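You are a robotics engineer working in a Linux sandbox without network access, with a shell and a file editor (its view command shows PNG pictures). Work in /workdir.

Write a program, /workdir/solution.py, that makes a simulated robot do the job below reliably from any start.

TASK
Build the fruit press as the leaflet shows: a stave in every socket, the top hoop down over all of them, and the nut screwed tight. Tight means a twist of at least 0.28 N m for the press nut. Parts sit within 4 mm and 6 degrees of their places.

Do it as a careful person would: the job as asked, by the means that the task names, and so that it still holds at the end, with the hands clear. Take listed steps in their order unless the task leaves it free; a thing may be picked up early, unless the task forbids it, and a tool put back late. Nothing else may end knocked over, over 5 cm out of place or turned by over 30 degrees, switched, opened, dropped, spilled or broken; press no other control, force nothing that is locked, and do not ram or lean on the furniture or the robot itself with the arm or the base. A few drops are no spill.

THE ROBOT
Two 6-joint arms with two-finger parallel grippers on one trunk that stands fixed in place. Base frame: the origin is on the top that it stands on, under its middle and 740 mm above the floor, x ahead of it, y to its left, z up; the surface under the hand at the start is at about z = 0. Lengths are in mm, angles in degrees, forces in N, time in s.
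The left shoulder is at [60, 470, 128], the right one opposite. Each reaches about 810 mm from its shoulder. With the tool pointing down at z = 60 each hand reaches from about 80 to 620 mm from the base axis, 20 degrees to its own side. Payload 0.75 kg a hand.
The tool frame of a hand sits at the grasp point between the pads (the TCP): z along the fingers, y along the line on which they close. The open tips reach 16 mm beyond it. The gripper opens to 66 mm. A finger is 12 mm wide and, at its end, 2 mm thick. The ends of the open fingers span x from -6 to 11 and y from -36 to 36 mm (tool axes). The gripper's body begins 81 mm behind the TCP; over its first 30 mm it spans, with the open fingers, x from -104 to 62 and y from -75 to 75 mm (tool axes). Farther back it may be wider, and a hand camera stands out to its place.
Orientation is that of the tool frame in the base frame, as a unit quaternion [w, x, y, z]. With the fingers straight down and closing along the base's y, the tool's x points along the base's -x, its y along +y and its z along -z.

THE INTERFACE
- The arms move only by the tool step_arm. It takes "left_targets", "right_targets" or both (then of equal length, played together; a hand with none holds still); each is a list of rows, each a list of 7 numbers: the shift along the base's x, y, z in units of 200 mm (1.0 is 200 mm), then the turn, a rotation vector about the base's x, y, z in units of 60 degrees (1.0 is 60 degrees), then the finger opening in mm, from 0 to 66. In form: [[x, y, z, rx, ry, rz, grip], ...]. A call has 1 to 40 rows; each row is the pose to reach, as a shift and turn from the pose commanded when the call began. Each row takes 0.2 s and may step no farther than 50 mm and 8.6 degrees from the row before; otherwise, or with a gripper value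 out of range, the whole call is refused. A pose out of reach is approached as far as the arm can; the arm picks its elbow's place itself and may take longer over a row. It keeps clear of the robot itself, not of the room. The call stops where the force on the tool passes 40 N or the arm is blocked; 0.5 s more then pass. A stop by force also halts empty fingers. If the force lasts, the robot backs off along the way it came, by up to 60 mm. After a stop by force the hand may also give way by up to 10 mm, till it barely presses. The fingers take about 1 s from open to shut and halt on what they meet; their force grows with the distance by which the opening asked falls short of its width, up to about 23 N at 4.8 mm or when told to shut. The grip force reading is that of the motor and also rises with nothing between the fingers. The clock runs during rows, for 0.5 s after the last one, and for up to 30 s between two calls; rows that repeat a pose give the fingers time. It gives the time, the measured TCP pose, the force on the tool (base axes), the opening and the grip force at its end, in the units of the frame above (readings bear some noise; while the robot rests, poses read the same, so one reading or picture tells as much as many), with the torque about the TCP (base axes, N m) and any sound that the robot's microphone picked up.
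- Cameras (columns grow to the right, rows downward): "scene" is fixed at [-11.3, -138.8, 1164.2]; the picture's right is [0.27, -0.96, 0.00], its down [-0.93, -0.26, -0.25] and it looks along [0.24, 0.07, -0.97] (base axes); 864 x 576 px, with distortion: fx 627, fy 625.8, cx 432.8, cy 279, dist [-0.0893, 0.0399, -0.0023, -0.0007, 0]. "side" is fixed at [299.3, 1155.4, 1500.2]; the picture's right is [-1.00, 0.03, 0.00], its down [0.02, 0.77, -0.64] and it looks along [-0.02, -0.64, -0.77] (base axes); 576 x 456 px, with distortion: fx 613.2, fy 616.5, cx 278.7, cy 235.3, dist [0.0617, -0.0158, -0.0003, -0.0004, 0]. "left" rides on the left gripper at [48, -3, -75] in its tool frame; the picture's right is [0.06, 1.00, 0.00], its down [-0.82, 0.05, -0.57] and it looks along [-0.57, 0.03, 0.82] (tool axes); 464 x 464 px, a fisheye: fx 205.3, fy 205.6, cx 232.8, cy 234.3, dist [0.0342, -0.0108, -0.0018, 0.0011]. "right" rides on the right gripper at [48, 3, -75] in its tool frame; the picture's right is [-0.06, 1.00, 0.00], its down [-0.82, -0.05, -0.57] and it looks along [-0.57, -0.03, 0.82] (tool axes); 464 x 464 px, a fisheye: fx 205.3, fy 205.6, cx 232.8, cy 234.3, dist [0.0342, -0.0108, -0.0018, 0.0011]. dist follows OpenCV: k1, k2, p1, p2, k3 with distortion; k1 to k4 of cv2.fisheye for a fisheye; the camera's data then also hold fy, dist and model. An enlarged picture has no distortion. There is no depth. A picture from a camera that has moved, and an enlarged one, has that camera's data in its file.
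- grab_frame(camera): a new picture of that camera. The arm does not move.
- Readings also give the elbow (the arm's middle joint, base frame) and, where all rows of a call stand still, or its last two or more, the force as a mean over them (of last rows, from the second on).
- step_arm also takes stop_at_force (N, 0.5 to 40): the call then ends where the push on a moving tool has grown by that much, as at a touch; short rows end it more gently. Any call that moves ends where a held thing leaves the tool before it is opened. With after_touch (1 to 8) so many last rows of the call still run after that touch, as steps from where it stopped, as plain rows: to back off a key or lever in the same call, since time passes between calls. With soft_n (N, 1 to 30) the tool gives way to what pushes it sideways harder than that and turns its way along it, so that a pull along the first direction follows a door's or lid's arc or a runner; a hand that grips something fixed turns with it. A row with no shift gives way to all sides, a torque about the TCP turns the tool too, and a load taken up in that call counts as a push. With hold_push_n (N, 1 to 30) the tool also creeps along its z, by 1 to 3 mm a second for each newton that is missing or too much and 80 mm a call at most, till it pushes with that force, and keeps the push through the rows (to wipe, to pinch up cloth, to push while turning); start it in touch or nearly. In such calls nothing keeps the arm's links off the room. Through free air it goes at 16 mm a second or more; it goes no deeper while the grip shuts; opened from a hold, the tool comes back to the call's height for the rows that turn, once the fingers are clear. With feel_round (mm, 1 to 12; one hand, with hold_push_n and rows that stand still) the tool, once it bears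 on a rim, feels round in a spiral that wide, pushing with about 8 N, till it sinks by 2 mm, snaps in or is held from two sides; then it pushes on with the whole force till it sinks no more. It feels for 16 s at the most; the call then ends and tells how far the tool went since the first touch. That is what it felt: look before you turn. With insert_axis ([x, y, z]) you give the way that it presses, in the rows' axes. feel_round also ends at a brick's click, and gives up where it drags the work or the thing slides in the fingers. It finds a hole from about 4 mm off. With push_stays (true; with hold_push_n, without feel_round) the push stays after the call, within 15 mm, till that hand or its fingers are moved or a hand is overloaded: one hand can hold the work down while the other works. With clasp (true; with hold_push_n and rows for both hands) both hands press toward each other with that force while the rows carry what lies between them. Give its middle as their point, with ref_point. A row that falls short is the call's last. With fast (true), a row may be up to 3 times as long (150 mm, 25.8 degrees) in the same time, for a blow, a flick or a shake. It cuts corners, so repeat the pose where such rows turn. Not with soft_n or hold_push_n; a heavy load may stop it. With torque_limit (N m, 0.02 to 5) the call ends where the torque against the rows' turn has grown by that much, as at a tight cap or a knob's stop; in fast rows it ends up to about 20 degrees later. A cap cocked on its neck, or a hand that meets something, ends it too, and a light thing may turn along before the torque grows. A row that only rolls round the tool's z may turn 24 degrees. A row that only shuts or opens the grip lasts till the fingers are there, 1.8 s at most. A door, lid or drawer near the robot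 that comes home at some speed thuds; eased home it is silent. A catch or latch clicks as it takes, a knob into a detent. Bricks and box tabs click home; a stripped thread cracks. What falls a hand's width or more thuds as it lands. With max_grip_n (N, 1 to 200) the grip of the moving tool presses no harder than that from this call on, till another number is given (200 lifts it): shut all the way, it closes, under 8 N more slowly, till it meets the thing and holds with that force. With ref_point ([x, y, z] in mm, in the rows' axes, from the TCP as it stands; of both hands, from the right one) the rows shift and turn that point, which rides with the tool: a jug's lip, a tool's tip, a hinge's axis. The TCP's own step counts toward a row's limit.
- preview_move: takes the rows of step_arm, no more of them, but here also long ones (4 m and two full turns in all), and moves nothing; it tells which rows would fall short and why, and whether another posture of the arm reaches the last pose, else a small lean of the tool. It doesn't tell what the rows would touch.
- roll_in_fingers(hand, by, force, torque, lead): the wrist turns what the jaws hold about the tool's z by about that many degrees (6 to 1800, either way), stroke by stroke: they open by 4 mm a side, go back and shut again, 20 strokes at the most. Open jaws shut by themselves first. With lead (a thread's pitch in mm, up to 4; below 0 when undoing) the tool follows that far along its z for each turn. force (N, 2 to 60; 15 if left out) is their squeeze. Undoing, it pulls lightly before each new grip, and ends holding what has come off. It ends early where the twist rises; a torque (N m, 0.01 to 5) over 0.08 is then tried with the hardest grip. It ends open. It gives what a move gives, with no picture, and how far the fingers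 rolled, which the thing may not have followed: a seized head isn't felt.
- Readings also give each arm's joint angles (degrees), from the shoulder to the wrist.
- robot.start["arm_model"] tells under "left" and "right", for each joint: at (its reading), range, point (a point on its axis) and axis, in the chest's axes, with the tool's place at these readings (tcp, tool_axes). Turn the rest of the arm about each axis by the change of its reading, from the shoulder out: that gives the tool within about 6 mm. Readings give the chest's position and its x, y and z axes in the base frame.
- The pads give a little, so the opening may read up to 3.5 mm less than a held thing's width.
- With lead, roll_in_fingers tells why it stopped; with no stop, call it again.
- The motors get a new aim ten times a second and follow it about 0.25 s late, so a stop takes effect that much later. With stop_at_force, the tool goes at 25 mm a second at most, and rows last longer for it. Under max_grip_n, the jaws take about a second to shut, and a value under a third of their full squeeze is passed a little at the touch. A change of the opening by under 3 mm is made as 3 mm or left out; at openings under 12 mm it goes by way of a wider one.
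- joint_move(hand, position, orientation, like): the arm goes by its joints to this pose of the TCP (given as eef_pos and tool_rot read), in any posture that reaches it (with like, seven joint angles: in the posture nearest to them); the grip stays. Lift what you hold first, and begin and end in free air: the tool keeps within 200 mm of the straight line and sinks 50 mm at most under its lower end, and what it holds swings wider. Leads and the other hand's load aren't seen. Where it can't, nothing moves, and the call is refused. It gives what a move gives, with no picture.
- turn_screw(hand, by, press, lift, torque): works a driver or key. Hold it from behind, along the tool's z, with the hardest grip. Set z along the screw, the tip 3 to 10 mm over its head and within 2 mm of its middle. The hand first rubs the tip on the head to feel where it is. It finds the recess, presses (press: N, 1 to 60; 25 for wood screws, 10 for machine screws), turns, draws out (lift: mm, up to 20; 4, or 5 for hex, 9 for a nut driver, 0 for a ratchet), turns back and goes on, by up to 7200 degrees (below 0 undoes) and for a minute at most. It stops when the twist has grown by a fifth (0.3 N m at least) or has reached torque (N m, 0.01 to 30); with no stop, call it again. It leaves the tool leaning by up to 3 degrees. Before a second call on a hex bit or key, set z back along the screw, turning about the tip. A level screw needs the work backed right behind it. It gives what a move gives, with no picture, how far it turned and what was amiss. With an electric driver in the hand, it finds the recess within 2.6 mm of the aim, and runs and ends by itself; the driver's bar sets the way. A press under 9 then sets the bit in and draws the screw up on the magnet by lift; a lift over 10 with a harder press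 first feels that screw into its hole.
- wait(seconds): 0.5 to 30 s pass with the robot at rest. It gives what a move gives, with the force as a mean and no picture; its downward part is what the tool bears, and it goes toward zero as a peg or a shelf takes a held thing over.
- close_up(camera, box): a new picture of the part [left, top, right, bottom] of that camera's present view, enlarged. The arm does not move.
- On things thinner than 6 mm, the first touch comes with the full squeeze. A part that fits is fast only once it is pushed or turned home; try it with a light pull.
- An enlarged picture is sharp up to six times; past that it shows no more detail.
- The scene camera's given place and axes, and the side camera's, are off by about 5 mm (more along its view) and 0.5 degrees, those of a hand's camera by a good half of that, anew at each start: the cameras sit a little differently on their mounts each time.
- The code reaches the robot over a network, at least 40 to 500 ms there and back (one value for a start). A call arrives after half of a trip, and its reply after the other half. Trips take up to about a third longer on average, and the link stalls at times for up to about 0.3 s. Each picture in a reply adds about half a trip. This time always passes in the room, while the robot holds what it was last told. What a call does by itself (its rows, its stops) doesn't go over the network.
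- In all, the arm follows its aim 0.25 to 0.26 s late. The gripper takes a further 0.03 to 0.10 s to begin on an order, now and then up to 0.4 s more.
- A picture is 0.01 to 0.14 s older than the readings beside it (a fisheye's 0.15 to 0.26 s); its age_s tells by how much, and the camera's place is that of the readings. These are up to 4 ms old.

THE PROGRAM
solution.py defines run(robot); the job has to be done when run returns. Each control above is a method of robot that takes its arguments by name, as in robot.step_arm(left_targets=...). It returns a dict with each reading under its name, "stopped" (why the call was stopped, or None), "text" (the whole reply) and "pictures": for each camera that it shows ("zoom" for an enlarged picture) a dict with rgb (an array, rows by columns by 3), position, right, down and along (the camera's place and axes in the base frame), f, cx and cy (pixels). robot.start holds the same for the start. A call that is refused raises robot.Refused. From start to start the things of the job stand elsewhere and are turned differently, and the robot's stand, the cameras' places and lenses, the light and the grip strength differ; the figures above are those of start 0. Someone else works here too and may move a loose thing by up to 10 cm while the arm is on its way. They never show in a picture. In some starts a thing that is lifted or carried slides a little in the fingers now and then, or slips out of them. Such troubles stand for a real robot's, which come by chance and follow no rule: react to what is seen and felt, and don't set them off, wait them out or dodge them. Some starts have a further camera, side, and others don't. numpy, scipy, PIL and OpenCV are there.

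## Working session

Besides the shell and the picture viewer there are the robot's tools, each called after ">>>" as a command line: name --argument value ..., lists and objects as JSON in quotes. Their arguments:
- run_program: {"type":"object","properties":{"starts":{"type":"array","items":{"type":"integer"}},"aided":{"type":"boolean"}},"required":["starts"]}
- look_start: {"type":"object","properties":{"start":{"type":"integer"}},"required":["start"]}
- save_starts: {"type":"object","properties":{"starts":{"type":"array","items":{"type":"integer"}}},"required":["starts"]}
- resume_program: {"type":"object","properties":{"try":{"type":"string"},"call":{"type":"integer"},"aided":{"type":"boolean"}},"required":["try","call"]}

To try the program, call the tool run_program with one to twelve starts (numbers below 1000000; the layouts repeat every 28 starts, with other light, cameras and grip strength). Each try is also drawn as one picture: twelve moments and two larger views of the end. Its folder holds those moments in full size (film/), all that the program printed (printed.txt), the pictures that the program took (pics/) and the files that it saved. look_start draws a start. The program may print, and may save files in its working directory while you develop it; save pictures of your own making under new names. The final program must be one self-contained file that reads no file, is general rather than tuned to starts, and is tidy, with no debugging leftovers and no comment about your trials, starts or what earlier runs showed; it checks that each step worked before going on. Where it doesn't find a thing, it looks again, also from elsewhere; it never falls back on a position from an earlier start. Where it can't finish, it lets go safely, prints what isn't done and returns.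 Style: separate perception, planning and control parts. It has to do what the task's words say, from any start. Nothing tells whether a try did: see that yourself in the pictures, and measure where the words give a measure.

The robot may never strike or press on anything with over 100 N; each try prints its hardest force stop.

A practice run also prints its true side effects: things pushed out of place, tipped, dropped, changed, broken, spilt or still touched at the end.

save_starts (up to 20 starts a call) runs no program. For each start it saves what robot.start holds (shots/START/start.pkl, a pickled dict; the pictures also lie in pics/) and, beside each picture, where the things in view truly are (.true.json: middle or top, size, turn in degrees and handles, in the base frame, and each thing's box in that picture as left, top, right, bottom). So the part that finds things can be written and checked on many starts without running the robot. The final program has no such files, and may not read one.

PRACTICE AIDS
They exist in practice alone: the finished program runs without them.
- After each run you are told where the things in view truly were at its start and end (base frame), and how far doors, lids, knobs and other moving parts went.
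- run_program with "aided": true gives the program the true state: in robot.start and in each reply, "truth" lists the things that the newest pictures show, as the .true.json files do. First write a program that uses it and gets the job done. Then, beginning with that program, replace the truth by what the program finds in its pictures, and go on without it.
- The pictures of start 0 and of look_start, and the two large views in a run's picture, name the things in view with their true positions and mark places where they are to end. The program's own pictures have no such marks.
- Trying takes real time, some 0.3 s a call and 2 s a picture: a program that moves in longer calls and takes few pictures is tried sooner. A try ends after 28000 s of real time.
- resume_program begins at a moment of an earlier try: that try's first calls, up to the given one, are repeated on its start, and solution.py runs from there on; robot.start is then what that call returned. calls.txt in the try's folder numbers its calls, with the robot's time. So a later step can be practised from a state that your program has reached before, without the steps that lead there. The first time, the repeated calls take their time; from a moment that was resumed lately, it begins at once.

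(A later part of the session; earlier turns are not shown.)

```bash
cd /workdir; wc -l src/*; cat src/70_job*
```

```text
    30 src/00_head.py
   265 src/10_geometry.py
   166 src/20_parts.py
   136 src/30_kinematics.py
   175 src/40_camera.py
   204 src/42_search.py
   126 src/44_rummage.py
   153 src/50_planning.py
   469 src/52_moves.py
   180 src/60_control.py
   233 src/65_rig.py
   334 src/70_job.py
  2471 total
# =============================================================================
# Control: taking and leaving parts
# =============================================================================

class Handler(Finder):
    """Carries out moves, and checks each part of them."""

    def close_in(self, arm, thing, G):
        """Brings the tool from 50 mm off to the pose G in a thing's frame, measuring the thing on the way."""
        planned = thing.pose @ G
        self.locate(arm, thing, 3 if thing.is_astray else 1.5 if thing.handled else 0.5, 2.5 if thing.seat else 8)
        if differs(planned, thing.pose @ G, 12, 18):
            raise Setback(f"the {thing.kind.name} has moved")
        arm.slide(shifted(thing.pose @ G, way_off(planned) * 22), 14, rest=0)
        arm.slide(shifted(thing.pose @ G, way_off(planned) * 2), 7)
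        self.locate(arm, thing, 1 if thing.is_astray else 0.5, 1.5, 1.5)
        if differs(arm.tool, thing.pose @ G, 8, 10):
            raise Setback(f"the fingers did not get to the {thing.kind.name}")
        arm.trim(thing.pose @ G, PAD, 1.4, 1.5, 2)

    def approach(self, arm, thing, G, opening):
        """Brings the tool down to the pose G in a thing's frame."""
        self.hover(arm, shifted(thing.pose @ G, way_off(thing.pose @ G) * 50), PAD)
        arm.grip(opening)
        if thing.seat and thing.seat.base.kind is EMPTY_RACK:
            planned = thing.pose
            self.locate(arm, thing.seat.base, 0.5, 8)
            if differs(planned, thing.pose, 10, 16):
                raise Setback("the rack has moved")
        self.close_in(arm, thing, G)

    def shove(self, shove):
        arm = shove.arm
        self.approach(arm, shove.thing, shove.G, 0)
        self.world.lose(shove.thing)
        arm.slide(shifted(arm.tool, shove.shift), 4, free=False)
        arm.slide(shifted(arm.tool, UP * 15 - unit(shove.shift) * 8), free=False)
        arm.slide(shifted(arm.tool, UP * 35))

    @staticmethod
    def is_holding(arm):
        return max(arm.grasp.width - 4.5, 0.5) < arm.width < arm.grasp.width + 3.5

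    def grab(self, arm, thing, grasp, turn_over):
        """Shuts the fingers on a part, and takes it for the arm's load."""
        arm.grasp, arm.in_hand = grasp, inverse(arm.tool) @ thing.pose @ turn_over
        arm.in_hand[1, 3] -= carry(arm.in_hand, carry(grasp.tool, PAD))[1]
        arm.grip(0)
        thing.handled = True
        if not self.is_holding(arm):
            arm.grip(grasp.gape)
            raise Setback(f"the {thing.kind.name} was missed")
        self.world.lose(thing)
        arm.load = thing

    def take(self, move):
        arm, thing, is_loose = move.arm, move.thing, not move.thing.seat
        turn_over = inverse(thing.pose) @ move.take.pose
        self.approach(arm, thing, turn_over @ move.grasp.tool, move.grasp.gape)
        self.grab(arm, thing, move.grasp, turn_over)
        if is_loose and (shift := way_out(self.world, arm)).any():
            arm.slide(shifted(arm.tool, shift + UP * 4), 5, free=False)
        arm.slide(shifted(arm.tool, UP * 32), 6)
        self.see_load(arm)

    def pass_on(self, giver):
        """Passes the load to the other hand, which takes it from its top."""
        thing, taker = giver.load, self.world.other(giver)
        cost, q, grasp, stance = meeting(self.world, giver, thing.kind, inverse(giver.in_hand), giver.width)
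        if cost == np.inf:
            raise Setback(f"the hands cannot meet at the {thing.kind.name}")
        turn_over = inverse(giver.calibration.tool(q) @ giver.in_hand) @ stance.pose
        taker.grip(grasp.gape)
        self.travel(giver, q)
        self.see_load(giver)
        T = giver.load_pose @ turn_over @ grasp.tool
        self.go(taker, leaning(taker, shifted(T, way_off(T) * 50), T[:3, 3])[0])
        try:
            thing.pose = giver.load_pose
            self.close_in(taker, thing, turn_over @ grasp.tool)
            self.grab(taker, thing, grasp, turn_over)
            giver.load = None
            giver.grip(giver.grasp.release)
            giver.slide(shifted(giver.tool, -20 * giver.tool[:3, 2]), 5, free=False)
        finally:
            thing.pose = None
            for arm in (giver, taker):
                arm.slide(shifted(arm.tool, -40 * arm.tool[:3, 2]), 8, free=False)
        self.see_load(taker)

    def stance_as_held(self, arm, seat, T):
        """The stance for leaving the load at the pose T of a seat, as it now sits in the fingers."""
        stance = leaving(arm, seat, inverse(arm.in_hand), arm.grasp.release, self.world.obstacles(), [T])
        if stance.cost == np.inf:
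            raise Setback(f"the {seat.kind.name} has slid in the fingers")
        return stance

    @staticmethod
    def peck(arm, seat, T):
        """Lines the load up just over its entry and lowers it by the shoulder alone, which keeps it in line."""
        entry, point = T[2, 3] + seat.depth, arm.in_hand[:3, 3]
        q = arm.calibration.joints(arm.tool_for(T, entry))
        if q is None:
            raise Setback("a pose is out of reach")
        way = arm.linkage.jacobian(q, carry(arm.linkage.tool(q), point))[3:, 1]
        down = np.eye(6)[1] / -way[2]
        ready = arm.calibration.tool(q - 6.5 * down)
        arm.slide(ready, free=False)
        arm.trim(ready, point, 0.4 if seat.on_spindle else 0.7, 3, 1.2, unit(way))
        depth = arm.load_pose[2, 3] - max(entry - 11, T[2, 3])
        arm.follow([arm.q + down * depth * share for share in (0.25, 0.5, 0.75, 1)], free=False)
        return seat.depth < 8 or arm.load_pose[2, 3] < entry - 5

    def insert(self, arm, seat, stance):
        """Gets the load past the seat's entry, trying round the place where that is seen.  Gives the stance as it is then."""
        turn_over = inverse(seat.pose) @ stance.pose
        entry = seat.pose[2, 3] + seat.depth
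        for ring in np.array([1, -1, 1.6]) * (1.3 if seat.on_spindle else 2.0):
            if seat.on_spindle:
                above = vantage(self.world, arm, arm.tool_for(seat.pose @ turn_over, entry + 26))
            else:
                above = arm.tool_for(seat.pose @ turn_over, entry + (30 if seat.kind is STAVE else 20))
            self.hover(arm, above, arm.in_hand[:3, 3])
            self.see_load(arm)
            if seat.base is not self.world.press:
                self.locate(arm, seat.base, 0.5, 4)
            elif not self.see_press(arm):
                raise Setback("the press is not seen")
            stance = Stance(stance.cost, seat.pose @ turn_over, stance.drop)
            arm.slide(arm.tool_for(stance.pose, entry + (24 if seat.kind is STAVE else 16)), 15)
            for offset in [np.zeros(3), *circle(ring, 0, 3)]:
                if differs(arm.grasp.tool, inverse(arm.in_hand), 4, 4):
                    stance = self.stance_as_held(arm, seat, stance.pose)
                if self.peck(arm, seat, shifted(stance.pose, offset)):
                    return stance
                arm.slide(shifted(arm.tool, UP * 10), free=False)
                self.see_load(arm)
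        raise Setback(f"the {seat.kind.name} does not go in")

    def release(self, arm, T, seat=None):
        """Opens the fingers, takes the part to be at the pose T and lifts the hand off it."""
        thing, arm.load = arm.load, None
        thing.pose, thing.seat = T, seat
        arm.grip(arm.grasp.release)
        arm.slide(shifted(arm.tool, way_off(arm.tool) * 24), 6)

    def leave(self, arm, seat, stance):
        """Leaves the load at a seat and sees how it sits."""
        thing = arm.load
        if seat.base:
            stance = self.insert(arm, seat, stance)
        else:
            self.hover(arm, arm.tool_for(stance.pose, stance.pose[2, 3] + 25), arm.in_hand[:3, 3])
        height = stance.pose[2, 3] + (stance.drop or (-1.5 if seat.base else -3))
        arm.slide(arm.tool_for(stance.pose, height), 8, free=False)
        if not self.is_holding(arm):
            raise Setback(f"the {thing.kind.name} has slipped out of the fingers")
        if seat.base and arm.load_pose[2, 3] > height + 12:
            raise Setback(f"the {thing.kind.name} sticks on its way down")
        self.release(arm, stance.pose, seat if seat.base else None)
        self.locate(arm, thing, 1.5, 1.5 if seat.base else 4, 5)

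    def put_down(self, arm):
        """Frees the hand of its load: in a rack if it can, else on the table, else where it is."""
        thing, world = arm.load, self.world
        arm.grip(0)
        thing.last_pose, place = arm.load_pose, arm.load_pose[:3, 3]
        seats = [seat for seat in world.vacant(STAVE) if thing.kind is STAVE and seat.base is not world.press]
        seats = sorted(seats, key=lambda seat: norm(seat.pose[:3, 3] - place))[:4]
        for R in (*thing.kind.rests, arm.load_pose[:3, :3]):
            seats += table_seats(world, thing, R, [arm])
        for seat in seats:
            if not arm.load or not self.is_holding(arm):
                break
            stance = leaving(arm, seat, inverse(arm.in_hand), arm.grasp.release, world.obstacles())
            if stance.cost < np.inf:
                with contextlib.suppress(*TROUBLES):
                    self.leave(arm, seat, stance)
        if arm.load:
            thing.last_pose, arm.load = arm.load_pose, None
            arm.grip(arm.grasp.release)

    def free_hands(self):
        for arm in self.arms:
            if arm.load:
                self.put_down(arm)


# =============================================================================
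# Control: the job
# =============================================================================

TIGHT = 0.7


class Builder(Handler):
    """Works through the leaflet's steps."""

    def __init__(self, robot):
        super().__init__(robot)
        self.doubts, self.is_tight = [], False

    def inspect(self, seat):
        """Looks from above at a part that is at a seat, to see whether it sits properly."""
        thing, arm = self.world.occupant(seat), self.nearest(seat.pose[:3, 3])
        self.travel(arm, overlook(arm, seat.pose[:3, 3] * (1, 1, 0) + UP * 45, 10))
        arm.grip(66)
        self.see_press(arm)
        self.locate(arm, thing, 1.5, 2, 5)
        thing.fitted = seat.misfit(thing.pose) < 1

    def advance(self, seat):
        """Takes the next step toward filling a seat."""
        world = self.world
        self.find(world.missing(seat.kind, *((RACK, EMPTY_RACK) if seat.kind is STAVE else ())))
        if world.occupant(seat):
            self.inspect(seat)
            if world.filled(seat):
                return
        move = next_move(world, seat)
        if isinstance(move, Shove):
            return self.shove(move)
        try:
            self.take(move)
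            if isinstance(move, Swap):
                self.pass_on(move.arm)
                return self.free_hands()
            self.leave(move.arm, move.seat, move.leave)
        except Setback:
            if move.arm.load or move.thing.pose is not None:
                world.mishaps[move.arm, move.grasp] += 1
            raise
        move.thing.fitted = move.seat is seat and seat.misfit(move.thing.pose) < 1

    def persist(self, action, is_done, tries):
        """Repeats an action till it has done its work.  After a setback it frees the hands and looks the table over."""
        while tries > 0:
            tries -= 1
            try:
                action()
            except TROUBLES as setback:
                print(f"Setback: {setback}")
                tries -= 4 * isinstance(setback, Impasse)
                self.free_hands()
                with contextlib.suppress(*TROUBLES):
                    self.review()
            if is_done():
                return True
        return False

    def fill(self, seat):
        """Fills a seat.  A part that is in but won't sit quite properly is left so, and noted."""
        if not self.persist(lambda: self.advance(seat), lambda: self.world.filled(seat), 14):
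            thing = self.world.occupant(seat)
            if not thing or not seat.holds(thing.pose):
                raise Setback(f"the {seat.kind.name} could not be fitted")
            thing.fitted = True
            self.doubts.append(f"a {seat.kind.name} does not seem to sit properly")

    def see_nut(self, arm, nut):
        starts = [nut.pose @ upright(0, 0, 0, yaw) for yaw in (0, 25, -25, 50, -50, 75, -75)]
        T = self.see(arm, NUT.shape, starts, (2, 2, 6, 2, 2, 2), [(PRESS.shape, self.world.press.pose)])
        if T is None:
            raise Setback("the press nut is not seen on the spindle")
        nut.pose = flat(T, T[2, 3])

    def stroke(self, arm, nut):
        """Turns the nut by half a turn, with the open fingers against its wings.  True if it resists."""
        across = heading(arm.calibration.tool(spanner(arm, nut.pose, 42))[:3, 1])
        roll = wrap(across - yaw_of(nut.pose) - 35, 180) - 35
        arm.follow([spanner(arm, nut.pose, 42, roll)])
        arm.follow([spanner(arm, nut.pose, height, roll) for height in (34, 26, 19, 13)])
        resists = False
        if not arm.roll(110 - arm.q[5], torque_limit=0.15):
            for _ in range(16):
                resists = arm.twist > TIGHT
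                if resists or not arm.roll(2.0):
                    break
        nut.pose = upright(*nut.pose[:3, 3], heading(arm.tool[:3, 1]) - 32)
        arm.roll(arm.q[5] - arm.command[5] - 12)
        arm.follow([spanner(arm, nut.pose, height, arm.q[5]) for height in (19, 26, 34, 42)])
        return resists

    def tighten(self):
        """Screws the nut down till its twist rises, and sees that it has come down on the washer."""
        nut = self.world.occupant(self.world.steps[-1][0])
        arm = self.nearest(nut.pose[:3, 3])
        self.travel(arm, spanner(arm, nut.pose, 42))
        arm.grip(42)
        self.see_press(arm)
        self.see_nut(arm, nut)
        for _ in range(20):
            resists = self.stroke(arm, nut)
            self.see_nut(arm, nut)
            if resists:
                self.is_tight = nut.pose[2, 3] < NUT_SEAT + 5
                return

    def survey(self):
        self.find(self.world.missing(*STOCK))
        if self.world.press.pose is None:
            raise Setback("the press is not to be seen")
        for arm in self.arms:
            self.calibrate(arm)

    def build(self):
        if not self.persist(self.survey, lambda: all(arm.calibration.is_made for arm in self.arms), 3):
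            raise Setback("the arms could not take their bearings")
        for step in self.world.steps:
            while seats := [seat for seat in step if not self.world.filled(seat)]:
                self.fill(hardest(self.world, seats))
        self.persist(self.tighten, lambda: self.is_tight, 4)

    def withdraw(self):
        """Leaves both hands empty and clear of the work."""
        self.free_hands()
        for arm in self.arms * 2:
            with contextlib.suppress(Setback):
                self.park(arm)

    def undone(self):
        vacant = [f"a {seat.kind.name} is not fitted" for step in self.world.steps for seat in step if not self.world.filled(seat)]
        return vacant + self.doubts + ([] if self.is_tight else ["the press nut is not tight"])


def run(robot):
    builder = Builder(robot)
    try:
        builder.build()
    except TROUBLES as setback:
        print(f"Stopped: {setback}")
    finally:
        builder.withdraw()
    print("\n".join(f"Not done: {item}" for item in builder.undone()) or "The press is built and its nut is tight.")
```

```bash
cd /workdir; cat src/00_head.py src/10_geometry.py src/20_parts.py
```

```text
"""Builds the fruit press of the leaflet with two arms.

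Order of work: strainer disc, lower hoop, ten staves, top hoop, press plate,
two crossed press blocks, washer, press nut.

Lengths are in mm and angles in degrees.  A pose is a 4x4 matrix.  A part's own
frame sits at the middle of its underside, with z up.
"""
import collections
import contextlib
import functools
import itertools

import cv2
import numpy as np
from scipy.optimize import least_squares
from scipy.spatial import ConvexHull
from scipy.spatial.transform import Rotation


class Setback(Exception):
    """A step did not work out."""


class Impasse(Setback):
    """There is nothing to be tried as things stand."""


# A fit to a picture that shows too little ends in a ValueError.
TROUBLES = Setback, ValueError
# =============================================================================
# Geometry
# =============================================================================

UP = np.array([0.0, 0.0, 1.0])


def turn(vector):
    """Rotation matrix of a rotation vector."""
    return cv2.Rodrigues(np.radians(np.asarray(vector, float)))[0]


def turn_of(matrix):
    """Rotation vector of a rotation matrix."""
    return Rotation.from_matrix(matrix[:3, :3]).as_rotvec(degrees=True)


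def about_y(angle):
    c, s = np.cos(np.radians(angle)), np.sin(np.radians(angle))
    return np.array([[c, 0, s], [0, 1, 0], [-s, 0, c]])


def about_z(angle):
    c, s = np.cos(np.radians(angle)), np.sin(np.radians(angle))
    return np.array([[c, -s, 0], [s, c, 0], [0, 0, 1]])


def pose(position=(0, 0, 0), rotation=None):
    T = np.eye(4)
    T[:3, 3] = position
    if rotation is not None:
        T[:3, :3] = rotation
    return T


def upright(x, y, z=0.0, yaw=0.0):
    return pose((x, y, z), about_z(yaw))


def turned(T, period):
    """T after each turn by the period about its own z; a period of 0 stands for any turn."""
    return [T @ upright(0, 0, 0, yaw) for yaw in np.arange(0, 360, period or 15)]


def flat(T, z=0.0):
    """The upright pose nearest to T, at the height z."""
    return upright(*T[:2, 3], z, yaw_of(T))


def inverse(T):
    return pose(-T[:3, :3].T @ T[:3, 3], T[:3, :3].T)


def carry(T, points):
    """Points given in the frame T, in the frame that T is given in."""
    return np.asarray(points, float) @ T[:3, :3].T + T[:3, 3]


def shifted(T, shift):
    return pose(T[:3, 3] + shift, T[:3, :3])


def nudged(T, step, pivot):
    """T turned by step[:3] about the pivot and shifted by step[3:]."""
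    R = turn(step[:3])
    return pose(R @ (T[:3, 3] - pivot) + pivot + step[3:], R @ T[:3, :3])


def step_between(A, B, pivot):
    """The step for which nudged(A, step, pivot) is B."""
    D = B @ inverse(A)
    return np.r_[turn_of(D), carry(D, pivot) - pivot]


def differs(A, B, angle, distance):
    step = step_between(A, B, A[:3, 3])
    return norm(step[:3]) > angle or norm(step[3:]) > distance


def blend(A, B, share):
    return nudged(A, step_between(A, B, A[:3, 3]) * share, A[:3, 3])


def heading(vector):
    return float(np.degrees(np.arctan2(vector[1], vector[0])))


def yaw_of(T):
    return heading(T[:3, 0])


def lean_of(T):
    return float(np.degrees(np.arccos(np.clip(T[2, 2], -1, 1))))


def is_upright(T):
    return lean_of(T) < 8


def wrap(angle, period=360.0):
    return (angle + period / 2) % period - period / 2


def norm(vectors):
    return np.linalg.norm(vectors, axis=-1)


def unit(vectors):
    vectors = np.asarray(vectors, float)
    return vectors / (norm(vectors)[..., None] + 1e-12)


def circle(radius, z, count=12, x=0.0):
    angles = np.arange(count) * 2 * np.pi / count
    return np.stack([x + radius * np.cos(angles), radius * np.sin(angles), 0 * angles + z], 1)


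def thinned(array, count):
    return array[np.linspace(0, len(array) - 1, min(count, len(array))).astype(int)]


class Tube:
    """A hollow or full cylinder round the z axis."""

    def __init__(self, inner, outer, bottom, top):
        self.inner, self.outer, self.bottom, self.top = inner, outer, bottom, top
        self.corners = np.r_[circle(outer, bottom, 4), circle(outer, top, 4)]
        self.core = circle((inner + outer) / 2, (bottom + top) / 2, 8)

    def gap(self, points):
        r, z = norm(points[:, :2]), points[:, 2]
        across = np.maximum(r - self.outer, self.inner - r) if self.inner else r - self.outer
        along = np.maximum(z - self.top, self.bottom - z)
        return np.where((across > 0) & (along > 0), np.hypot(across, along), np.maximum(across, along))

    def hides(self, starts, rays, grow):
        """Which of the segments from starts to starts + rays pass through it."""
        dz = np.where(np.abs(rays[:, 2]) < 1e-9, 1e-9, rays[:, 2])
        a, b = (self.bottom - grow - starts[:, 2]) / dz, (self.top + grow - starts[:, 2]) / dz
        first, last = np.maximum(np.minimum(a, b), 0), np.minimum(np.maximum(a, b), 1)
        square = (rays[:, :2] ** 2).sum(1) + 1e-9
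        middle = -(starts[:, :2] * rays[:, :2]).sum(1) / square
        miss = ((starts[:, :2] + rays[:, :2] * middle[:, None]) ** 2).sum(1)

        def length_within(radius):
            half = np.sqrt(np.maximum(max(radius, 0) ** 2 - miss, 0) / square)
            return np.maximum(np.minimum(last, middle + half) - np.maximum(first, middle - half), 0)

        return length_within(self.outer + grow) - length_within(self.inner - grow) > 1e-6


class Hull:
    """The convex hull of some corners."""

    def __init__(self, corners):
        self.corners = np.asarray(corners, float)
        self.core = thinned(self.corners + np.resize([0.3, 0.7], (len(self.corners), 1)) * (self.corners.mean(0) - self.corners), 8)
        self.planes = np.unique(ConvexHull(self.corners).equations.round(6), axis=0)

    def gap(self, points):
        return (points @ self.planes[:, :3].T + self.planes[:, 3]).max(1)

    def hides(self, starts, rays, grow):
        height = starts @ self.planes[:, :3].T + self.planes[:, 3] - grow
        rate = rays @ self.planes[:, :3].T
        rate = np.where(np.abs(rate) < 1e-9, 1e-9, rate)
        crossing = -height / rate
        return np.where(rate < 0, crossing, 0).max(1).clip(0) < np.where(rate > 0, crossing, 1).min(1).clip(None, 1)

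    def ridges(self):
        """Pairs of corners that share two faces."""
        on = np.abs(self.corners @ self.planes[:, :3].T + self.planes[:, 3]) < 1e-3
        return [(self.corners[i], self.corners[j]) for i, j in itertools.combinations(range(len(on)), 2)
                if (on[i] & on[j]).sum() >= 2]


def box(x, y, z):
    """The box that spans the three ranges."""
    return Hull(list(itertools.product(x, y, z)))


class Shape:
    """Solids, for clearance and hiding, and the edges that show in a picture.

    An edge is kept as samples: a point, its tangent and, at the rim of a lit
    top face, the direction in which the picture gets darker (else zero).
    """

    def __init__(self, *solids):
        self.solids = list(solids)
        self.edges = np.zeros((0, 3, 3))
        self.barrels = []

    def ring(self, radius, z, spacing=2.5, darker=0, x=0.0):
        count = max(20, int(2 * np.pi * radius / spacing))
        angles = (np.arange(count) + 0.5) * 2 * np.pi / count
        out = np.stack([np.cos(angles), np.sin(angles), 0 * angles], 1)
        self.edges = np.r_[self.edges, np.stack([out * radius + (x, 0, z), np.cross(UP, out), out * darker], 1)]
        return self

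    def line(self, a, b, spacing=2.5, darker=(0, 0, 0)):
        a, b = np.asarray(a, float), np.asarray(b, float)
        count = max(1, int(norm(b - a) / spacing))
        points = a + np.outer((np.arange(count) + 1) / (count + 1), b - a)
        self.edges = np.r_[self.edges, np.stack(np.broadcast_arrays(points, unit(b - a), darker), 1)]
        return self

    def barrel(self, radius, a, b):
        """A cylinder wall round the line from a to b, of which the two outlines show."""
        self.barrels.append((radius, np.asarray(a, float), np.asarray(b, float)))
        return self

    def tube(self, inner, outer, bottom, top, spacing=2.5):
        self.solids.append(Tube(inner, outer, bottom, top))
        for z in (bottom, top):
            self.ring(outer, z, spacing)
            if inner:
                self.ring(inner, z, spacing)
        return self.barrel(outer, UP * bottom, UP * top) if top - bottom > 7 else self

    def hull(self, solid, spacing=2.5):
        self.solids.append(solid)
        for a, b in solid.ridges():
            self.line(a, b, spacing)
        return self

    def edges_from(self, eye):
        """The edge samples with the barrels' outlines as seen from the eye."""
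        outlines = Shape()
        for radius, a, b in self.barrels:
            axis = unit(b - a)
            toward = eye - a - axis * ((eye - a) @ axis)
            share = radius / (norm(toward) + 1e-9)
            for side in (-1, 1) if share < 1 else ():
                out = unit(toward) * share + np.cross(axis, unit(toward)) * side * np.sqrt(1 - share ** 2)
                outlines.line(a + out * radius, b + out * radius, 2.0)
        return np.r_[self.edges, outlines.edges]

    def hides(self, points, eye, grow):
        hidden = np.zeros(len(points), bool)
        for solid in self.solids:
            hidden |= solid.hides(points, eye - points, grow)
        return hidden

    def gap(self, points):
        return np.min([solid.gap(points) for solid in self.solids], axis=0)

    def corners(self):
        return np.concatenate([solid.corners for solid in self.solids])

    def core(self):
        """Some points well inside the solids."""
        return np.concatenate([solid.core for solid in self.solids])

    def bounds(self):
        """Middle and radius of a ball round the solids."""
        middle = (self.corners.min(0) + self.corners.max(0)) / 2
        return middle, norm(self.corners - middle).max()

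    def frame(self, margin):
        """Points round the shape, a margin wide of it."""
        return np.concatenate([self.corners + step for step in margin * np.r_[np.eye(3)[:2], -np.eye(3)[:2]]])
# =============================================================================
# The things, with their measures
# =============================================================================

FLOOR, SOCKET_TOP, COLLAR_TOP, RIM_TOP, SPINDLE_TOP = 40.0, 59.0, 66.1, 53.8, 192.0
STAVE_LENGTH, STAVE_CIRCLE = 110.0, 57.6
RACK_FLOOR, RACK_TOP, RACK_SLOTS = 6.0, 30.0, (-90, -45, 0, 45, 90)
THREAD_START, NUT_SEAT = 179.0, 167.0


def press_rims():
    """The pan with its spout, the collar and the spindle."""
    shape = Shape(Tube(0, 101.2, 0, FLOOR), Tube(98, 101.2, 0, RIM_TOP), Tube(72.3, 75, FLOOR, COLLAR_TOP),
                  Tube(0, 6, FLOOR, SPINDLE_TOP - 1), box((-126, -100), (-4, 4), (0, 42)))
    shape.ring(101.2, RIM_TOP, 4).ring(98, RIM_TOP, 4, darker=-1)
    shape.ring(75, COLLAR_TOP, 4, darker=1).ring(72.3, COLLAR_TOP, 4, darker=-1)
    return shape.ring(5, SPINDLE_TOP, 1).barrel(6, UP * (SPINDLE_TOP - 45), UP * (SPINDLE_TOP - 3))


@functools.cache
def press_shape(filled=()):
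    """The whole base with its four feet and ten sockets, and with staves in the sockets at these yaws."""
    shape = press_rims()
    for yaw in filled:
        shape.hull(Hull(stave_solid(STAVE_CIRCLE, FLOOR).corners @ about_z(yaw).T), 8)
    for k in range(10):
        R = about_z(36 * k)
        for radius, side in ((49.7, -1), (52.1, 1)):
            shape.line(R @ (radius, -15, SOCKET_TOP + 1.1), R @ (radius, 15, SOCKET_TOP + 1.1), 4, side * R[:, 0])
        for side in (-1, 1):
            shape.line(R @ (52.6, 14.5 * side, SOCKET_TOP), R @ (64.4, 14.5 * side, SOCKET_TOP), 2.5, -side * R[:, 1])
    for k in range(4):
        foot = np.array([(106, -9, 4), (122, -9, 4), (122, 9, 4), (106, 9, 4)]) @ about_z(45 + 90 * k).T
        shape.solids.append(Hull(np.r_[foot, foot * (1, 1, 0)]))
        for a, b in zip(foot, foot[1:]):
            shape.line(a, b, 3)
    return shape


def stave_solid(x=0.0, z=0.0):
    levels = ((0, 2), (4, 0), (STAVE_LENGTH - 4, 0), (STAVE_LENGTH, 2))
    return Hull([(x + i * (5 - cut), j * (14 - cut), z + level) for i in (-1, 1) for j in (-1, 1) for level, cut in levels])


def stave_shape():
    """Its short edges tell as much as its long ones, so they get as many samples."""
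    shape = Shape(stave_solid())
    for a, b in shape.solids[0].ridges():
        shape.line(a, b, max(0.6, norm(b - a) / 20))
    return shape


@functools.cache
def rack_shape(filled):
    """A rack with staves in these of its slots."""
    shape = Shape().hull(box((-111.8, 111.8), (-23.3, 23.3), (0, RACK_TOP)), 4)
    for x in RACK_SLOTS:
        if x in filled:
            shape.hull(stave_solid(x, RACK_FLOOR), 4)
        else:
            rim = np.array([(x - 6, -15.2), (x + 6, -15.2), (x + 6, 15.2), (x - 6, 15.2)])
            for a, b in zip(rim, np.roll(rim, 1, 0)):
                shape.line((*a, RACK_TOP), (*b, RACK_TOP))
    return shape


def nut_shape():
    shape = Shape().tube(6.45, 16, 0, 22, 1.5)
    for side in (-1, 1):
        x = 43.0 * side
        shape.solids += [Hull([(a * side, *p[:2] + (0, 16)) for a in (15, 38) for p in circle(4.7, 0)]),
                         Hull(np.r_[circle(5, 8, x=x), circle(8.5, 13, x=x), circle(8.5, 19, x=x), circle(5, 24, x=x)])]
        shape.barrel(4.8, (17 * side, 0, 16), (34 * side, 0, 16))
        shape.ring(8.5, 13, 2, x=x).ring(8.5, 19, 2, x=x).ring(5, 24, 2, x=x)
    return shape


def leaflet_shape():
    corners = [(0, -210, 0), (0, 210, 0), (140, 210, 262), (140, -210, 262)]
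    shape = Shape(Hull(corners + [(188, -210, 0), (188, 210, 0)]))
    for a, b in zip(corners, corners[1:] + corners[:1]):
        shape.line(a, b, 10)
    return shape


def foot_plates(shoulders):
    """The rims of the plates on which the arms stand, without their rear sides."""
    shape, rim = Shape(), circle(110.4, 4.5, 8) @ about_z(-157.5).T
    for shoulder in shoulders:
        for a, b in itertools.pairwise(rim + shoulder * (1, 1, 0)):
            shape.line(a, b, 6)
    return shape


def finger_shape(width):
    """Both fingers in the tool's frame, with the edges of their ends."""
    shape = Shape()
    for side in (-1, 1):
        def at(x, out, z):
            return x, side * (width / 2 + out), z

        levels = ((16, -1.6, 8.5, 0, 1.7), (-36, -20, 22, 4, 25.5), (-52, -27, 31, 7, 29), (-76, -19, 25, 7, 29))
        shape.solids.append(Hull([at(x, out, z) for z, *xs, inner, outer in levels for x in xs for out in (inner, outer)]))
        shape.line(at(-1.6, 0, 16), at(8.5, 0, 16), 0.5)
        shape.line(at(-1.6, 0, 16), at(-15.3, 3.9, -24), 1.5).line(at(8.5, 1.7, 16), at(16.8, 19.4, -24), 1.5)
    return shape


class Kind:
    """A kind of thing: its shape, the turn after which it looks the same (0 if round) and its colour.

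    The colour is given as ranges of warmth, greenness and lightness against the
    table's, and shows at the face points.  It may stand at any yaw unless a range is given.
    Its rests are the ways in which it can lie on the table, the handiest first.
    """

    def __init__(self, name, shape, period, faces, colour, reversible=False, rests=(np.eye(3),), yaws=None):
        self.name, self.shape, self.period, self.colour, self.rests = name, shape, period, colour, rests
        self.faces = np.asarray(faces, float)
        self.flips = [np.eye(4), pose(2 * shape.bounds[0], about_y(180))][:1 + reversible]
        self.yaws = yaws or (0, period or 1)

    def alike(self, T):
        """The poses in which it takes the same room as at T."""
        return [U @ flip for U in turned(T, self.period) for flip in self.flips]

    def middle(self, T):
        return carry(T, self.shape.bounds[0])

    def righted(self, T):
        """The same pose with a reversible thing's z pointing up rather than down."""
        return max((T @ flip for flip in self.flips), key=lambda U: U[2, 2])

    def spread(self, T, lean, yaw, side, height):
        """How far off a pose may be; the yaw of a round thing that lies level is left alone."""
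        return lean, lean, yaw if self.period or abs(T[2, 2]) < 0.99 else 0.01, side, side, height


RED = (0.9, 2.0), (-0.75, -0.25), (-2.0, -0.3)
OAK = (0.6, 1.1), (0.0, 0.13), (-0.8, 0.2)
WALNUT = (0.5, 1.05), (-0.14, 0.0), (-1.6, -0.45)
BLACK = (-0.15, 0.35), (-0.08, 0.08), (-3.0, -0.55)
STEEL = (0.12, 0.45), (-0.08, 0.08), (-1.2, 0.4)
BRASS = (0.4, 1.8), (0.12, 0.45), (-1.1, 0.4)
PAPER = (0.15, 0.5), (-0.08, 0.08), (-0.45, 0.6)

UPSIDE_DOWN, ON_ITS_SIDES = about_y(180), (about_y(90), about_y(90) @ about_z(90))

RIMS = press_rims()
PRESS = Kind("press", press_shape(), 36, np.r_[circle(87, FLOOR), circle(68, SOCKET_TOP)], RED)
FEET = Kind("press", PRESS.shape, 90, np.r_[circle(119, 4, 4), circle(106, 4, 4)] @ about_z(45).T, RED)
RACK = Kind("rack", rack_shape(RACK_SLOTS), 180, [(x, y, 116) for x in RACK_SLOTS for y in (-6, 6)], OAK)
EMPTY_RACK = Kind("rack", rack_shape(()), 180, [(x, y, RACK_TOP) for x in (-70, 25, 70) for y in (-19, 19)], WALNUT)
STRAINER = Kind("strainer disc", Shape().tube(6.75, 46, 0, 3, 2).tube(6.75, 14, 3, 15, 1.5), 0, circle(35, 3), STEEL)
LOWER_HOOP = Kind("lower hoop", Shape().tube(65.35, 68.5, 0, 20), 0, circle(67, 20, 24), BLACK, True)
STAVE = Kind("stave", stave_shape(), 180, [(0, y, STAVE_LENGTH) for y in (-8, 0, 8)], OAK, True, ON_ITS_SIDES)
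TOP_HOOP = Kind("top hoop", Shape(Tube(48.5, 68.3, 0, 19), Tube(46.8, 70, 0, 2)).ring(48.7, 19).ring(68.1, 19).ring(70, 0),
                0, circle(58, 19), RED)
PLATE = Kind("press plate", Shape().tube(7.1, 45, 0, 12, 2).tube(7.1, 21, 12, 25, 1.5), 0, circle(35, 12), OAK)
BLOCK = Kind("press block", Shape().hull(box((-34, 34), (-20, 20), (0, 39)), 2).ring(7.1, 39, 1.5), 180,
             [(x, y, 39) for x in (-27, -15, 15, 27) for y in (-13, 13)], WALNUT, True, (np.eye(3), *ON_ITS_SIDES))
WASHER = Kind("washer", Shape().tube(6.75, 19, 0, 9, 1.5), 0, circle(13, 9), BRASS, True)
NUT = Kind("press nut", nut_shape(), 180, np.r_[circle(11, 22, 4), [(x, 0, 22) for x in (-43, -26, 26, 43)]], BLACK)
LEAFLET = Kind("leaflet", leaflet_shape(), 360,
               [(0.47 * a, y, 0.88 * a) for a in (8, 80, 150, 220, 289) for y in (-202, -100, 0, 100, 202)], PAPER, yaws=(-45, 45))
STOCK = (PRESS, RACK, RACK, LEAFLET, TOP_HOOP, LOWER_HOOP, PLATE, STRAINER, BLOCK, BLOCK, NUT, WASHER)
```

```bash
cd /workdir; cat src/50_planning.py; cat src/30_kinematics.py
```

```text
# =============================================================================
# Planning: free ways for an arm
# =============================================================================

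def skin(solid, spacing):
    """Points spread over a solid's surface."""
    if isinstance(solid, Tube):
        levels = np.linspace(solid.bottom, solid.top, int((solid.top - solid.bottom) / spacing) + 2)
        return np.concatenate([circle(radius, z, int(6.3 * radius / spacing) + 6)
                               for radius in (solid.inner, solid.outer) if radius for z in levels])
    points = []
    for triangle in solid.corners[ConvexHull(solid.corners).simplices]:
        n = int(norm(triangle - np.roll(triangle, 1, 0)).max() / spacing) + 1
        points.append(np.array([(i, j, n - i - j) for i in range(n + 1) for j in range(n + 1 - i)]) / n @ triangle)
    points = np.concatenate(points)
    return points[np.unique(np.round(points / (0.6 * spacing)), axis=0, return_index=True)[1]]


HAND_BODY = Shape(box((-21, 21), (-77, 77), (-99, -74)), box((-34, 36), (-26, 26), (-135, -85)),
                  box((-22, 22), (-26, 26), (-215, -135)), box((25, 67), (-11, 11), (-92, -69)),
                  Hull([(x, y, z) for y in (-23, 23) for x, z in ((-53, -114), (-98, -92), (-109, -115), (-65, -137), (-34, -125))]))
PAD = np.array([3.4, 0.0, 11.0])
BODY_SKIN = np.concatenate([skin(solid, 11) for solid in HAND_BODY.solids])
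FINGER_SKIN = np.concatenate([skin(solid, 4.5) for solid in finger_shape(1).solids])


def hand_skin(opening):
    return np.r_[FINGER_SKIN + np.outer(np.sign(FINGER_SKIN[:, 1]), (0, (opening - 1) / 2, 0)), BODY_SKIN]


@functools.cache
def part_skin(kind):
    return np.concatenate([skin(solid, 8) for solid in kind.shape.solids])


@functools.cache
def footprint(kind):
    """The room on the table that a thing keeps from others."""
    points = (circle(101, 0, 24) if kind is PRESS else part_skin(kind))[:, :2]
    heights = -15, kind.shape.corners[:, 2].max() + 15
    return Shape(Hull([(*point, z) for point in points[ConvexHull(points).vertices] for z in heights]))


def limb(a, b, radius):
    """A rod from a to b, as a (shape, pose) pair."""
    z = unit(b - a)
    x = unit(np.cross(z, (0.31, 0.9, 0.3)))
    return Shape(Tube(0, radius, -0.6 * radius, norm(b - a) + 0.6 * radius)), pose(a, np.stack([x, np.cross(z, x), z], 1))


def arm_solids(arm, q, opening):
    elbow, tool = arm.linkage.frames(q)[0], arm.calibration.tool(q)
    return [limb(arm.linkage.shoulder, elbow, 55), limb(elbow, carry(tool, UP * -WRIST_TO_TCP), 50),
            (HAND_BODY, tool), (finger_shape(opening), tool)]


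def way_off(T):
    """The direction in which the fingers of a tool at T slide off what lies between them: up, unless they close aslant."""
    return unit(UP - T[:3, 1] * T[2, 1]) if T[2, 2] < -0.3 else -T[:3, 2]


def fixtures(shoulders):
    """The camera mast and the feet of the arms."""
    mast = [(Shape(Tube(0, 49, 0, 58), Tube(0, 38, 58, 95)), np.eye(4)), limb(UP * 80, np.array([-180, 0, 680]), 21)]
    foot = Shape(Tube(0, 106, 0, 9), Tube(0, 66, 0, 80), Tube(0, 52, 80, 150), box((-190, 0), (-55, 55), (0, 60)))
    return mast + [(foot, upright(*shoulder[:2])) for shoulder in shoulders]


def clearance(points, obstacles, radius=0.0):
    """How far balls round the points stay from the (shape, pose) pairs, up to 40 mm.  They may come right down to the table."""
    least = min(40.0 + radius, points[:, 2].min() + 8)
    for shape, T in obstacles:
        middle, size = shape.bounds
        near = points[norm(points - carry(T, middle)) < size + max(least, 0)]
        if len(near):
            least = min(least, shape.gap(carry(inverse(T), near)).min())
    return least - radius


def arm_clearance(arm, q, points, obstacles):
    """The clearance of the forearm and of points that ride with the tool."""
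    T = arm.calibration.tool(q)
    forearm = np.linspace(arm.linkage.frames(q)[0], carry(T, UP * -WRIST_TO_TCP), 20)
    return min(clearance(carry(T, points), obstacles), clearance(forearm, obstacles, 35))


def leaning(arm, T, pivot, least=0):
    """The posture for the tool pose, with the hand leant back about the pivot as far as the reach asks."""
    axis = unit(np.cross(T[:3, 3] - arm.linkage.shoulder, UP))
    for lean in range(least, 70, 2):
        q = arm.calibration.joints(nudged(T, np.r_[axis * lean, 0, 0, 0], pivot))
        if arm.linkage.room(q) > (4 if lean else 1):
            return q, lean
    raise Setback("a pose is out of reach")


def column(arm, q, height, point):
    """Postures from q on that lift a point of the tool straight up, slowly at first, as far as the arm can."""
    T = arm.calibration.tool(q)
    postures, risen, lean = [q], 0.0, 0
    while risen < height:
        risen = min(height, risen + np.clip(0.5 * risen, 5, 25))
        try:
            q, lean = leaning(arm, shifted(T, UP * risen), carry(T, point) + UP * risen, lean)
        except Setback:
            break
        postures.append(q)
    return postures


def swing(arm, start, goal):
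    """Postures between two others, with all joints speeding up and slowing down together."""
    count = int(1.3 * len(arm.linkage.rows_between(start, goal))) + 2
    speeds = np.minimum(np.minimum(np.arange(count), np.arange(count)[::-1]) + 0.7, 2.5)
    return list(start + np.outer(np.cumsum(speeds) / speeds.sum(), goal - start))


def route(arm, goal, points, point, obstacles):
    """The lowest free way to a posture: up, across and down.

    The points, in the tool's frame, cover the hand and what it holds.
    """
    def room(postures):
        return min(arm_clearance(arm, q, points, obstacles) for q in postures)

    ends = arm.q, goal
    lowest = [carry(arm.calibration.tool(q), points)[:, 2].min() for q in ends]
    snug = min(3.0, room(ends) - 1.5)
    ways = []
    for level in (65, 105, 140, 175, 215, 250, 290):
        up, down = [column(arm, q, level - low, point) for q, low in zip(ends, lowest)]
        across = swing(arm, up[-1], down[-1])
        ways.append((min(room(across) - 20, room(up + down) - snug), room(across), up[1:] + across + down[-2::-1]))
        if ways[-1][0] > 0:
            return ways[-1][2]
    _, gap, way = max(ways, key=lambda way: min(way[1], 25) + way[0])
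    if gap < 3:
        raise Setback("there is no free way")
    return way


def overlook(arm, point, tilt=0, roll=0, side=0):
    """The posture in which the fingers point at a place from 200 mm higher up."""
    R = (about_z(heading(point - arm.linkage.shoulder)) @ turn((side, 0, 0)) @ about_y(-tilt) @ about_z(roll)
         @ FINGERS_DOWN)
    return leaning(arm, pose(point + R[:, 2] * 200 / R[2, 2], R), point)[0]


def spanner(arm, nut, height, roll=0.0):
    """The posture with the fingers' ends astride the nut's axis, at a height over its underside."""
    point = nut[:3, 3] + UP * height
    R = about_z(heading(point - arm.linkage.shoulder)) @ FINGERS_DOWN
    return np.r_[leaning(arm, pose(point - R @ (0, 0, 6), R), point)[0][:5], roll]
# =============================================================================
# Kinematics
# =============================================================================

UPPER_ARM = np.array([60.0, 0.0, 300.0])
FOREARM = 300.0
WRIST_TO_TCP = 199.7
JOINT_LOW = np.array([-175.0, -104.0, 2.0, -175.0, -105.0, -175.0])
JOINT_HIGH = np.array([175.0, 70.0, 178.0, 175.0, 126.0, 175.0])
FINGERS_DOWN = np.diag([-1.0, 1.0, -1.0])


def loads(q):
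    """How hard the arm's weight pulls on each joint, as a share of the most."""
    upper, fore = np.sin(np.radians([q[1] + 11.3, q[1] + q[2]]))
    hand = (about_y(q[1] + q[2]) @ about_z(q[3]) @ about_y(q[4]))[:, 2]
    return np.array([0, 0.55 * upper + 0.4 * fore + 0.12 * hand[0], fore + 0.3 * hand[0], -fore * hand[1], hand[0], 0])


class Linkage:
    """The nominal arm.  Joints: waist, shoulder, elbow, forearm roll, wrist pitch, tool roll."""

    def __init__(self, shoulder):
        self.shoulder = np.asarray(shoulder, float)

    def frames(self, q):
        """Elbow, wrist and tool pose."""
        R = about_z(q[0]) @ about_y(q[1])
        elbow = self.shoulder + R @ UPPER_ARM
        R = R @ about_y(q[2])
        wrist = elbow + R[:, 2] * FOREARM
        R = R @ about_z(q[3]) @ about_y(q[4]) @ about_z(q[5])
        return elbow, wrist, pose(wrist + R[:, 2] * WRIST_TO_TCP, R)

    def tool(self, q):
        return self.frames(q)[2]

    def joints(self, T):
        """The elbow-up, wrist-down posture for a tool pose; None beyond its reach."""
        wrist = T[:3, 3] - T[:3, 2] * WRIST_TO_TCP - self.shoulder
        upper, kink = norm(UPPER_ARM), np.arctan2(UPPER_ARM[0], UPPER_ARM[2])
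        cosine = (wrist @ wrist - upper ** 2 - FOREARM ** 2) / (2 * upper * FOREARM)
        if abs(cosine) > 1:
            return None
        bend = np.arccos(cosine)
        lean = (np.arctan2(norm(wrist[:2]), wrist[2])
                - np.arctan2(FOREARM * np.sin(bend), upper + FOREARM * np.cos(bend)))
        arm = [heading(wrist), np.degrees(lean - kink), np.degrees(bend + kink)]
        M = (about_z(arm[0]) @ about_y(arm[1] + arm[2])).T @ T[:3, :3]
        return np.array(arm + [heading(M[:, 2]), np.degrees(np.arccos(np.clip(M[2, 2], -1, 1))),
                               heading([-M[2, 0], M[2, 1]])])

    def room(self, q):
        """How many degrees a posture stays from the joints' ends, a straight elbow or wrist, and the forearm."""
        if q is None:
            return -1.0
        forearm = (about_y(q[4]) @ about_z(q[5]))[2] * -1
        block_to_forearm = np.degrees(np.arccos(forearm @ unit((-1, 0, 1))))
        return min((q - JOINT_LOW).min(), (JOINT_HIGH - q).min(), q[2] - 28, q[4] - 12, 110 - abs(q[3]), block_to_forearm - 25)

    def jacobian(self, q, point=None):
        """Step of the tool (turn, then shift of the point) for a degree of each joint."""
        T = self.tool(q)
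        point = T[:3, 3] if point is None else point
        return np.stack([step_between(T, self.tool(q + d * 0.01), point) * 100 for d in np.eye(6)], 1)

    def rows_between(self, start, goal):
        """Evenly spaced postures up to the goal, near enough to each other to be rows."""
        for count in itertools.count(1):
            postures = np.linspace(start, goal, count + 1)
            tools = [self.tool(q) for q in postures]
            steps = np.array([step_between(A, B, A[:3, 3]) for A, B in zip(tools, tools[1:])])
            rolls_only = np.abs(goal - start)[:5].max() < 1e-6
            if norm(steps[:, :3]).max() < (23 if rolls_only else 8.4) and norm(steps[:, 3:]).max() < 48:
                return postures[1:]


class Calibration:
    """Where the tool and its camera truly are for given joint readings.

    The unknowns are the joints' offsets, their sag under the arm's weight, the
    camera's seat on the gripper and the shoulder's place in the room.  They are
    fitted to what the camera has seen of the press.  What is left over at the
    latest sighting is kept as a local correction.
    """

    SPREAD = np.r_[[2.0] * 6, [0.7] * 4, [0.4] * 3, [0.4] * 3, [0.5] * 3, [10.0, 10.0, 3.0]]
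    USUAL = np.r_[[0.0] * 6, 0.0, 1.0, 0.0, 0.0, [0.0] * 12]
    SCATTER = np.diag([0.12] * 3 + [0.4] * 3) ** 2

    def __init__(self, linkage, mount):
        self.linkage, self.seat = linkage, mount
        self.values = self.USUAL.copy()
        self.sightings = []
        self.local = np.eye(4)

    @property
    def is_made(self):
        return len(self.sightings) > 3

    def mount(self, values=None):
        values = self.values if values is None else values
        return nudged(self.seat, values[10:16], np.array([0, 0, 16]))

    def stand(self, values):
        return nudged(np.eye(4), values[16:], self.linkage.shoulder)

    @staticmethod
    def bend(q, values):
        return values[:6] + np.r_[0, values[6:10], 0] * loads(q)

    def modelled(self, q, values):
        return self.stand(values) @ self.linkage.tool(q + self.bend(q, values))

    def tool(self, q):
        return self.local @ self.modelled(q, self.values)

    def joints(self, T):
        """The readings at which the tool is truly at T; None beyond its reach."""
        bent = self.linkage.joints(inverse(self.local @ self.stand(self.values)) @ T)
        return None if bent is None else bent - self.bend(bent - self.bend(bent, self.values), self.values)

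    def add_sighting(self, q, camera, information, pivot):
        """The camera's pose was measured, with this information on a step about the pivot."""
        covariance = np.linalg.inv(information + 1e-4 * np.eye(6)) + self.SCATTER
        self.sightings.append((q, camera, np.linalg.cholesky(np.linalg.inv(covariance)).T, pivot))
        self.sightings = self.sightings[:6] + self.sightings[6:][-14:]

        def misfit(values):
            mount = self.mount(values)
            errors = [root @ step_between(seen, self.modelled(q, values) @ mount, pivot)
                      for q, seen, root, pivot in self.sightings]
            return np.concatenate([(values - self.USUAL) / self.SPREAD] + [e / (1 + e @ e / 30) ** 0.25 for e in errors])

        self.values = least_squares(misfit, self.values, x_scale=self.SPREAD, max_nfev=8).x
        self.local = camera @ inverse(self.modelled(q, self.values) @ self.mount())
```

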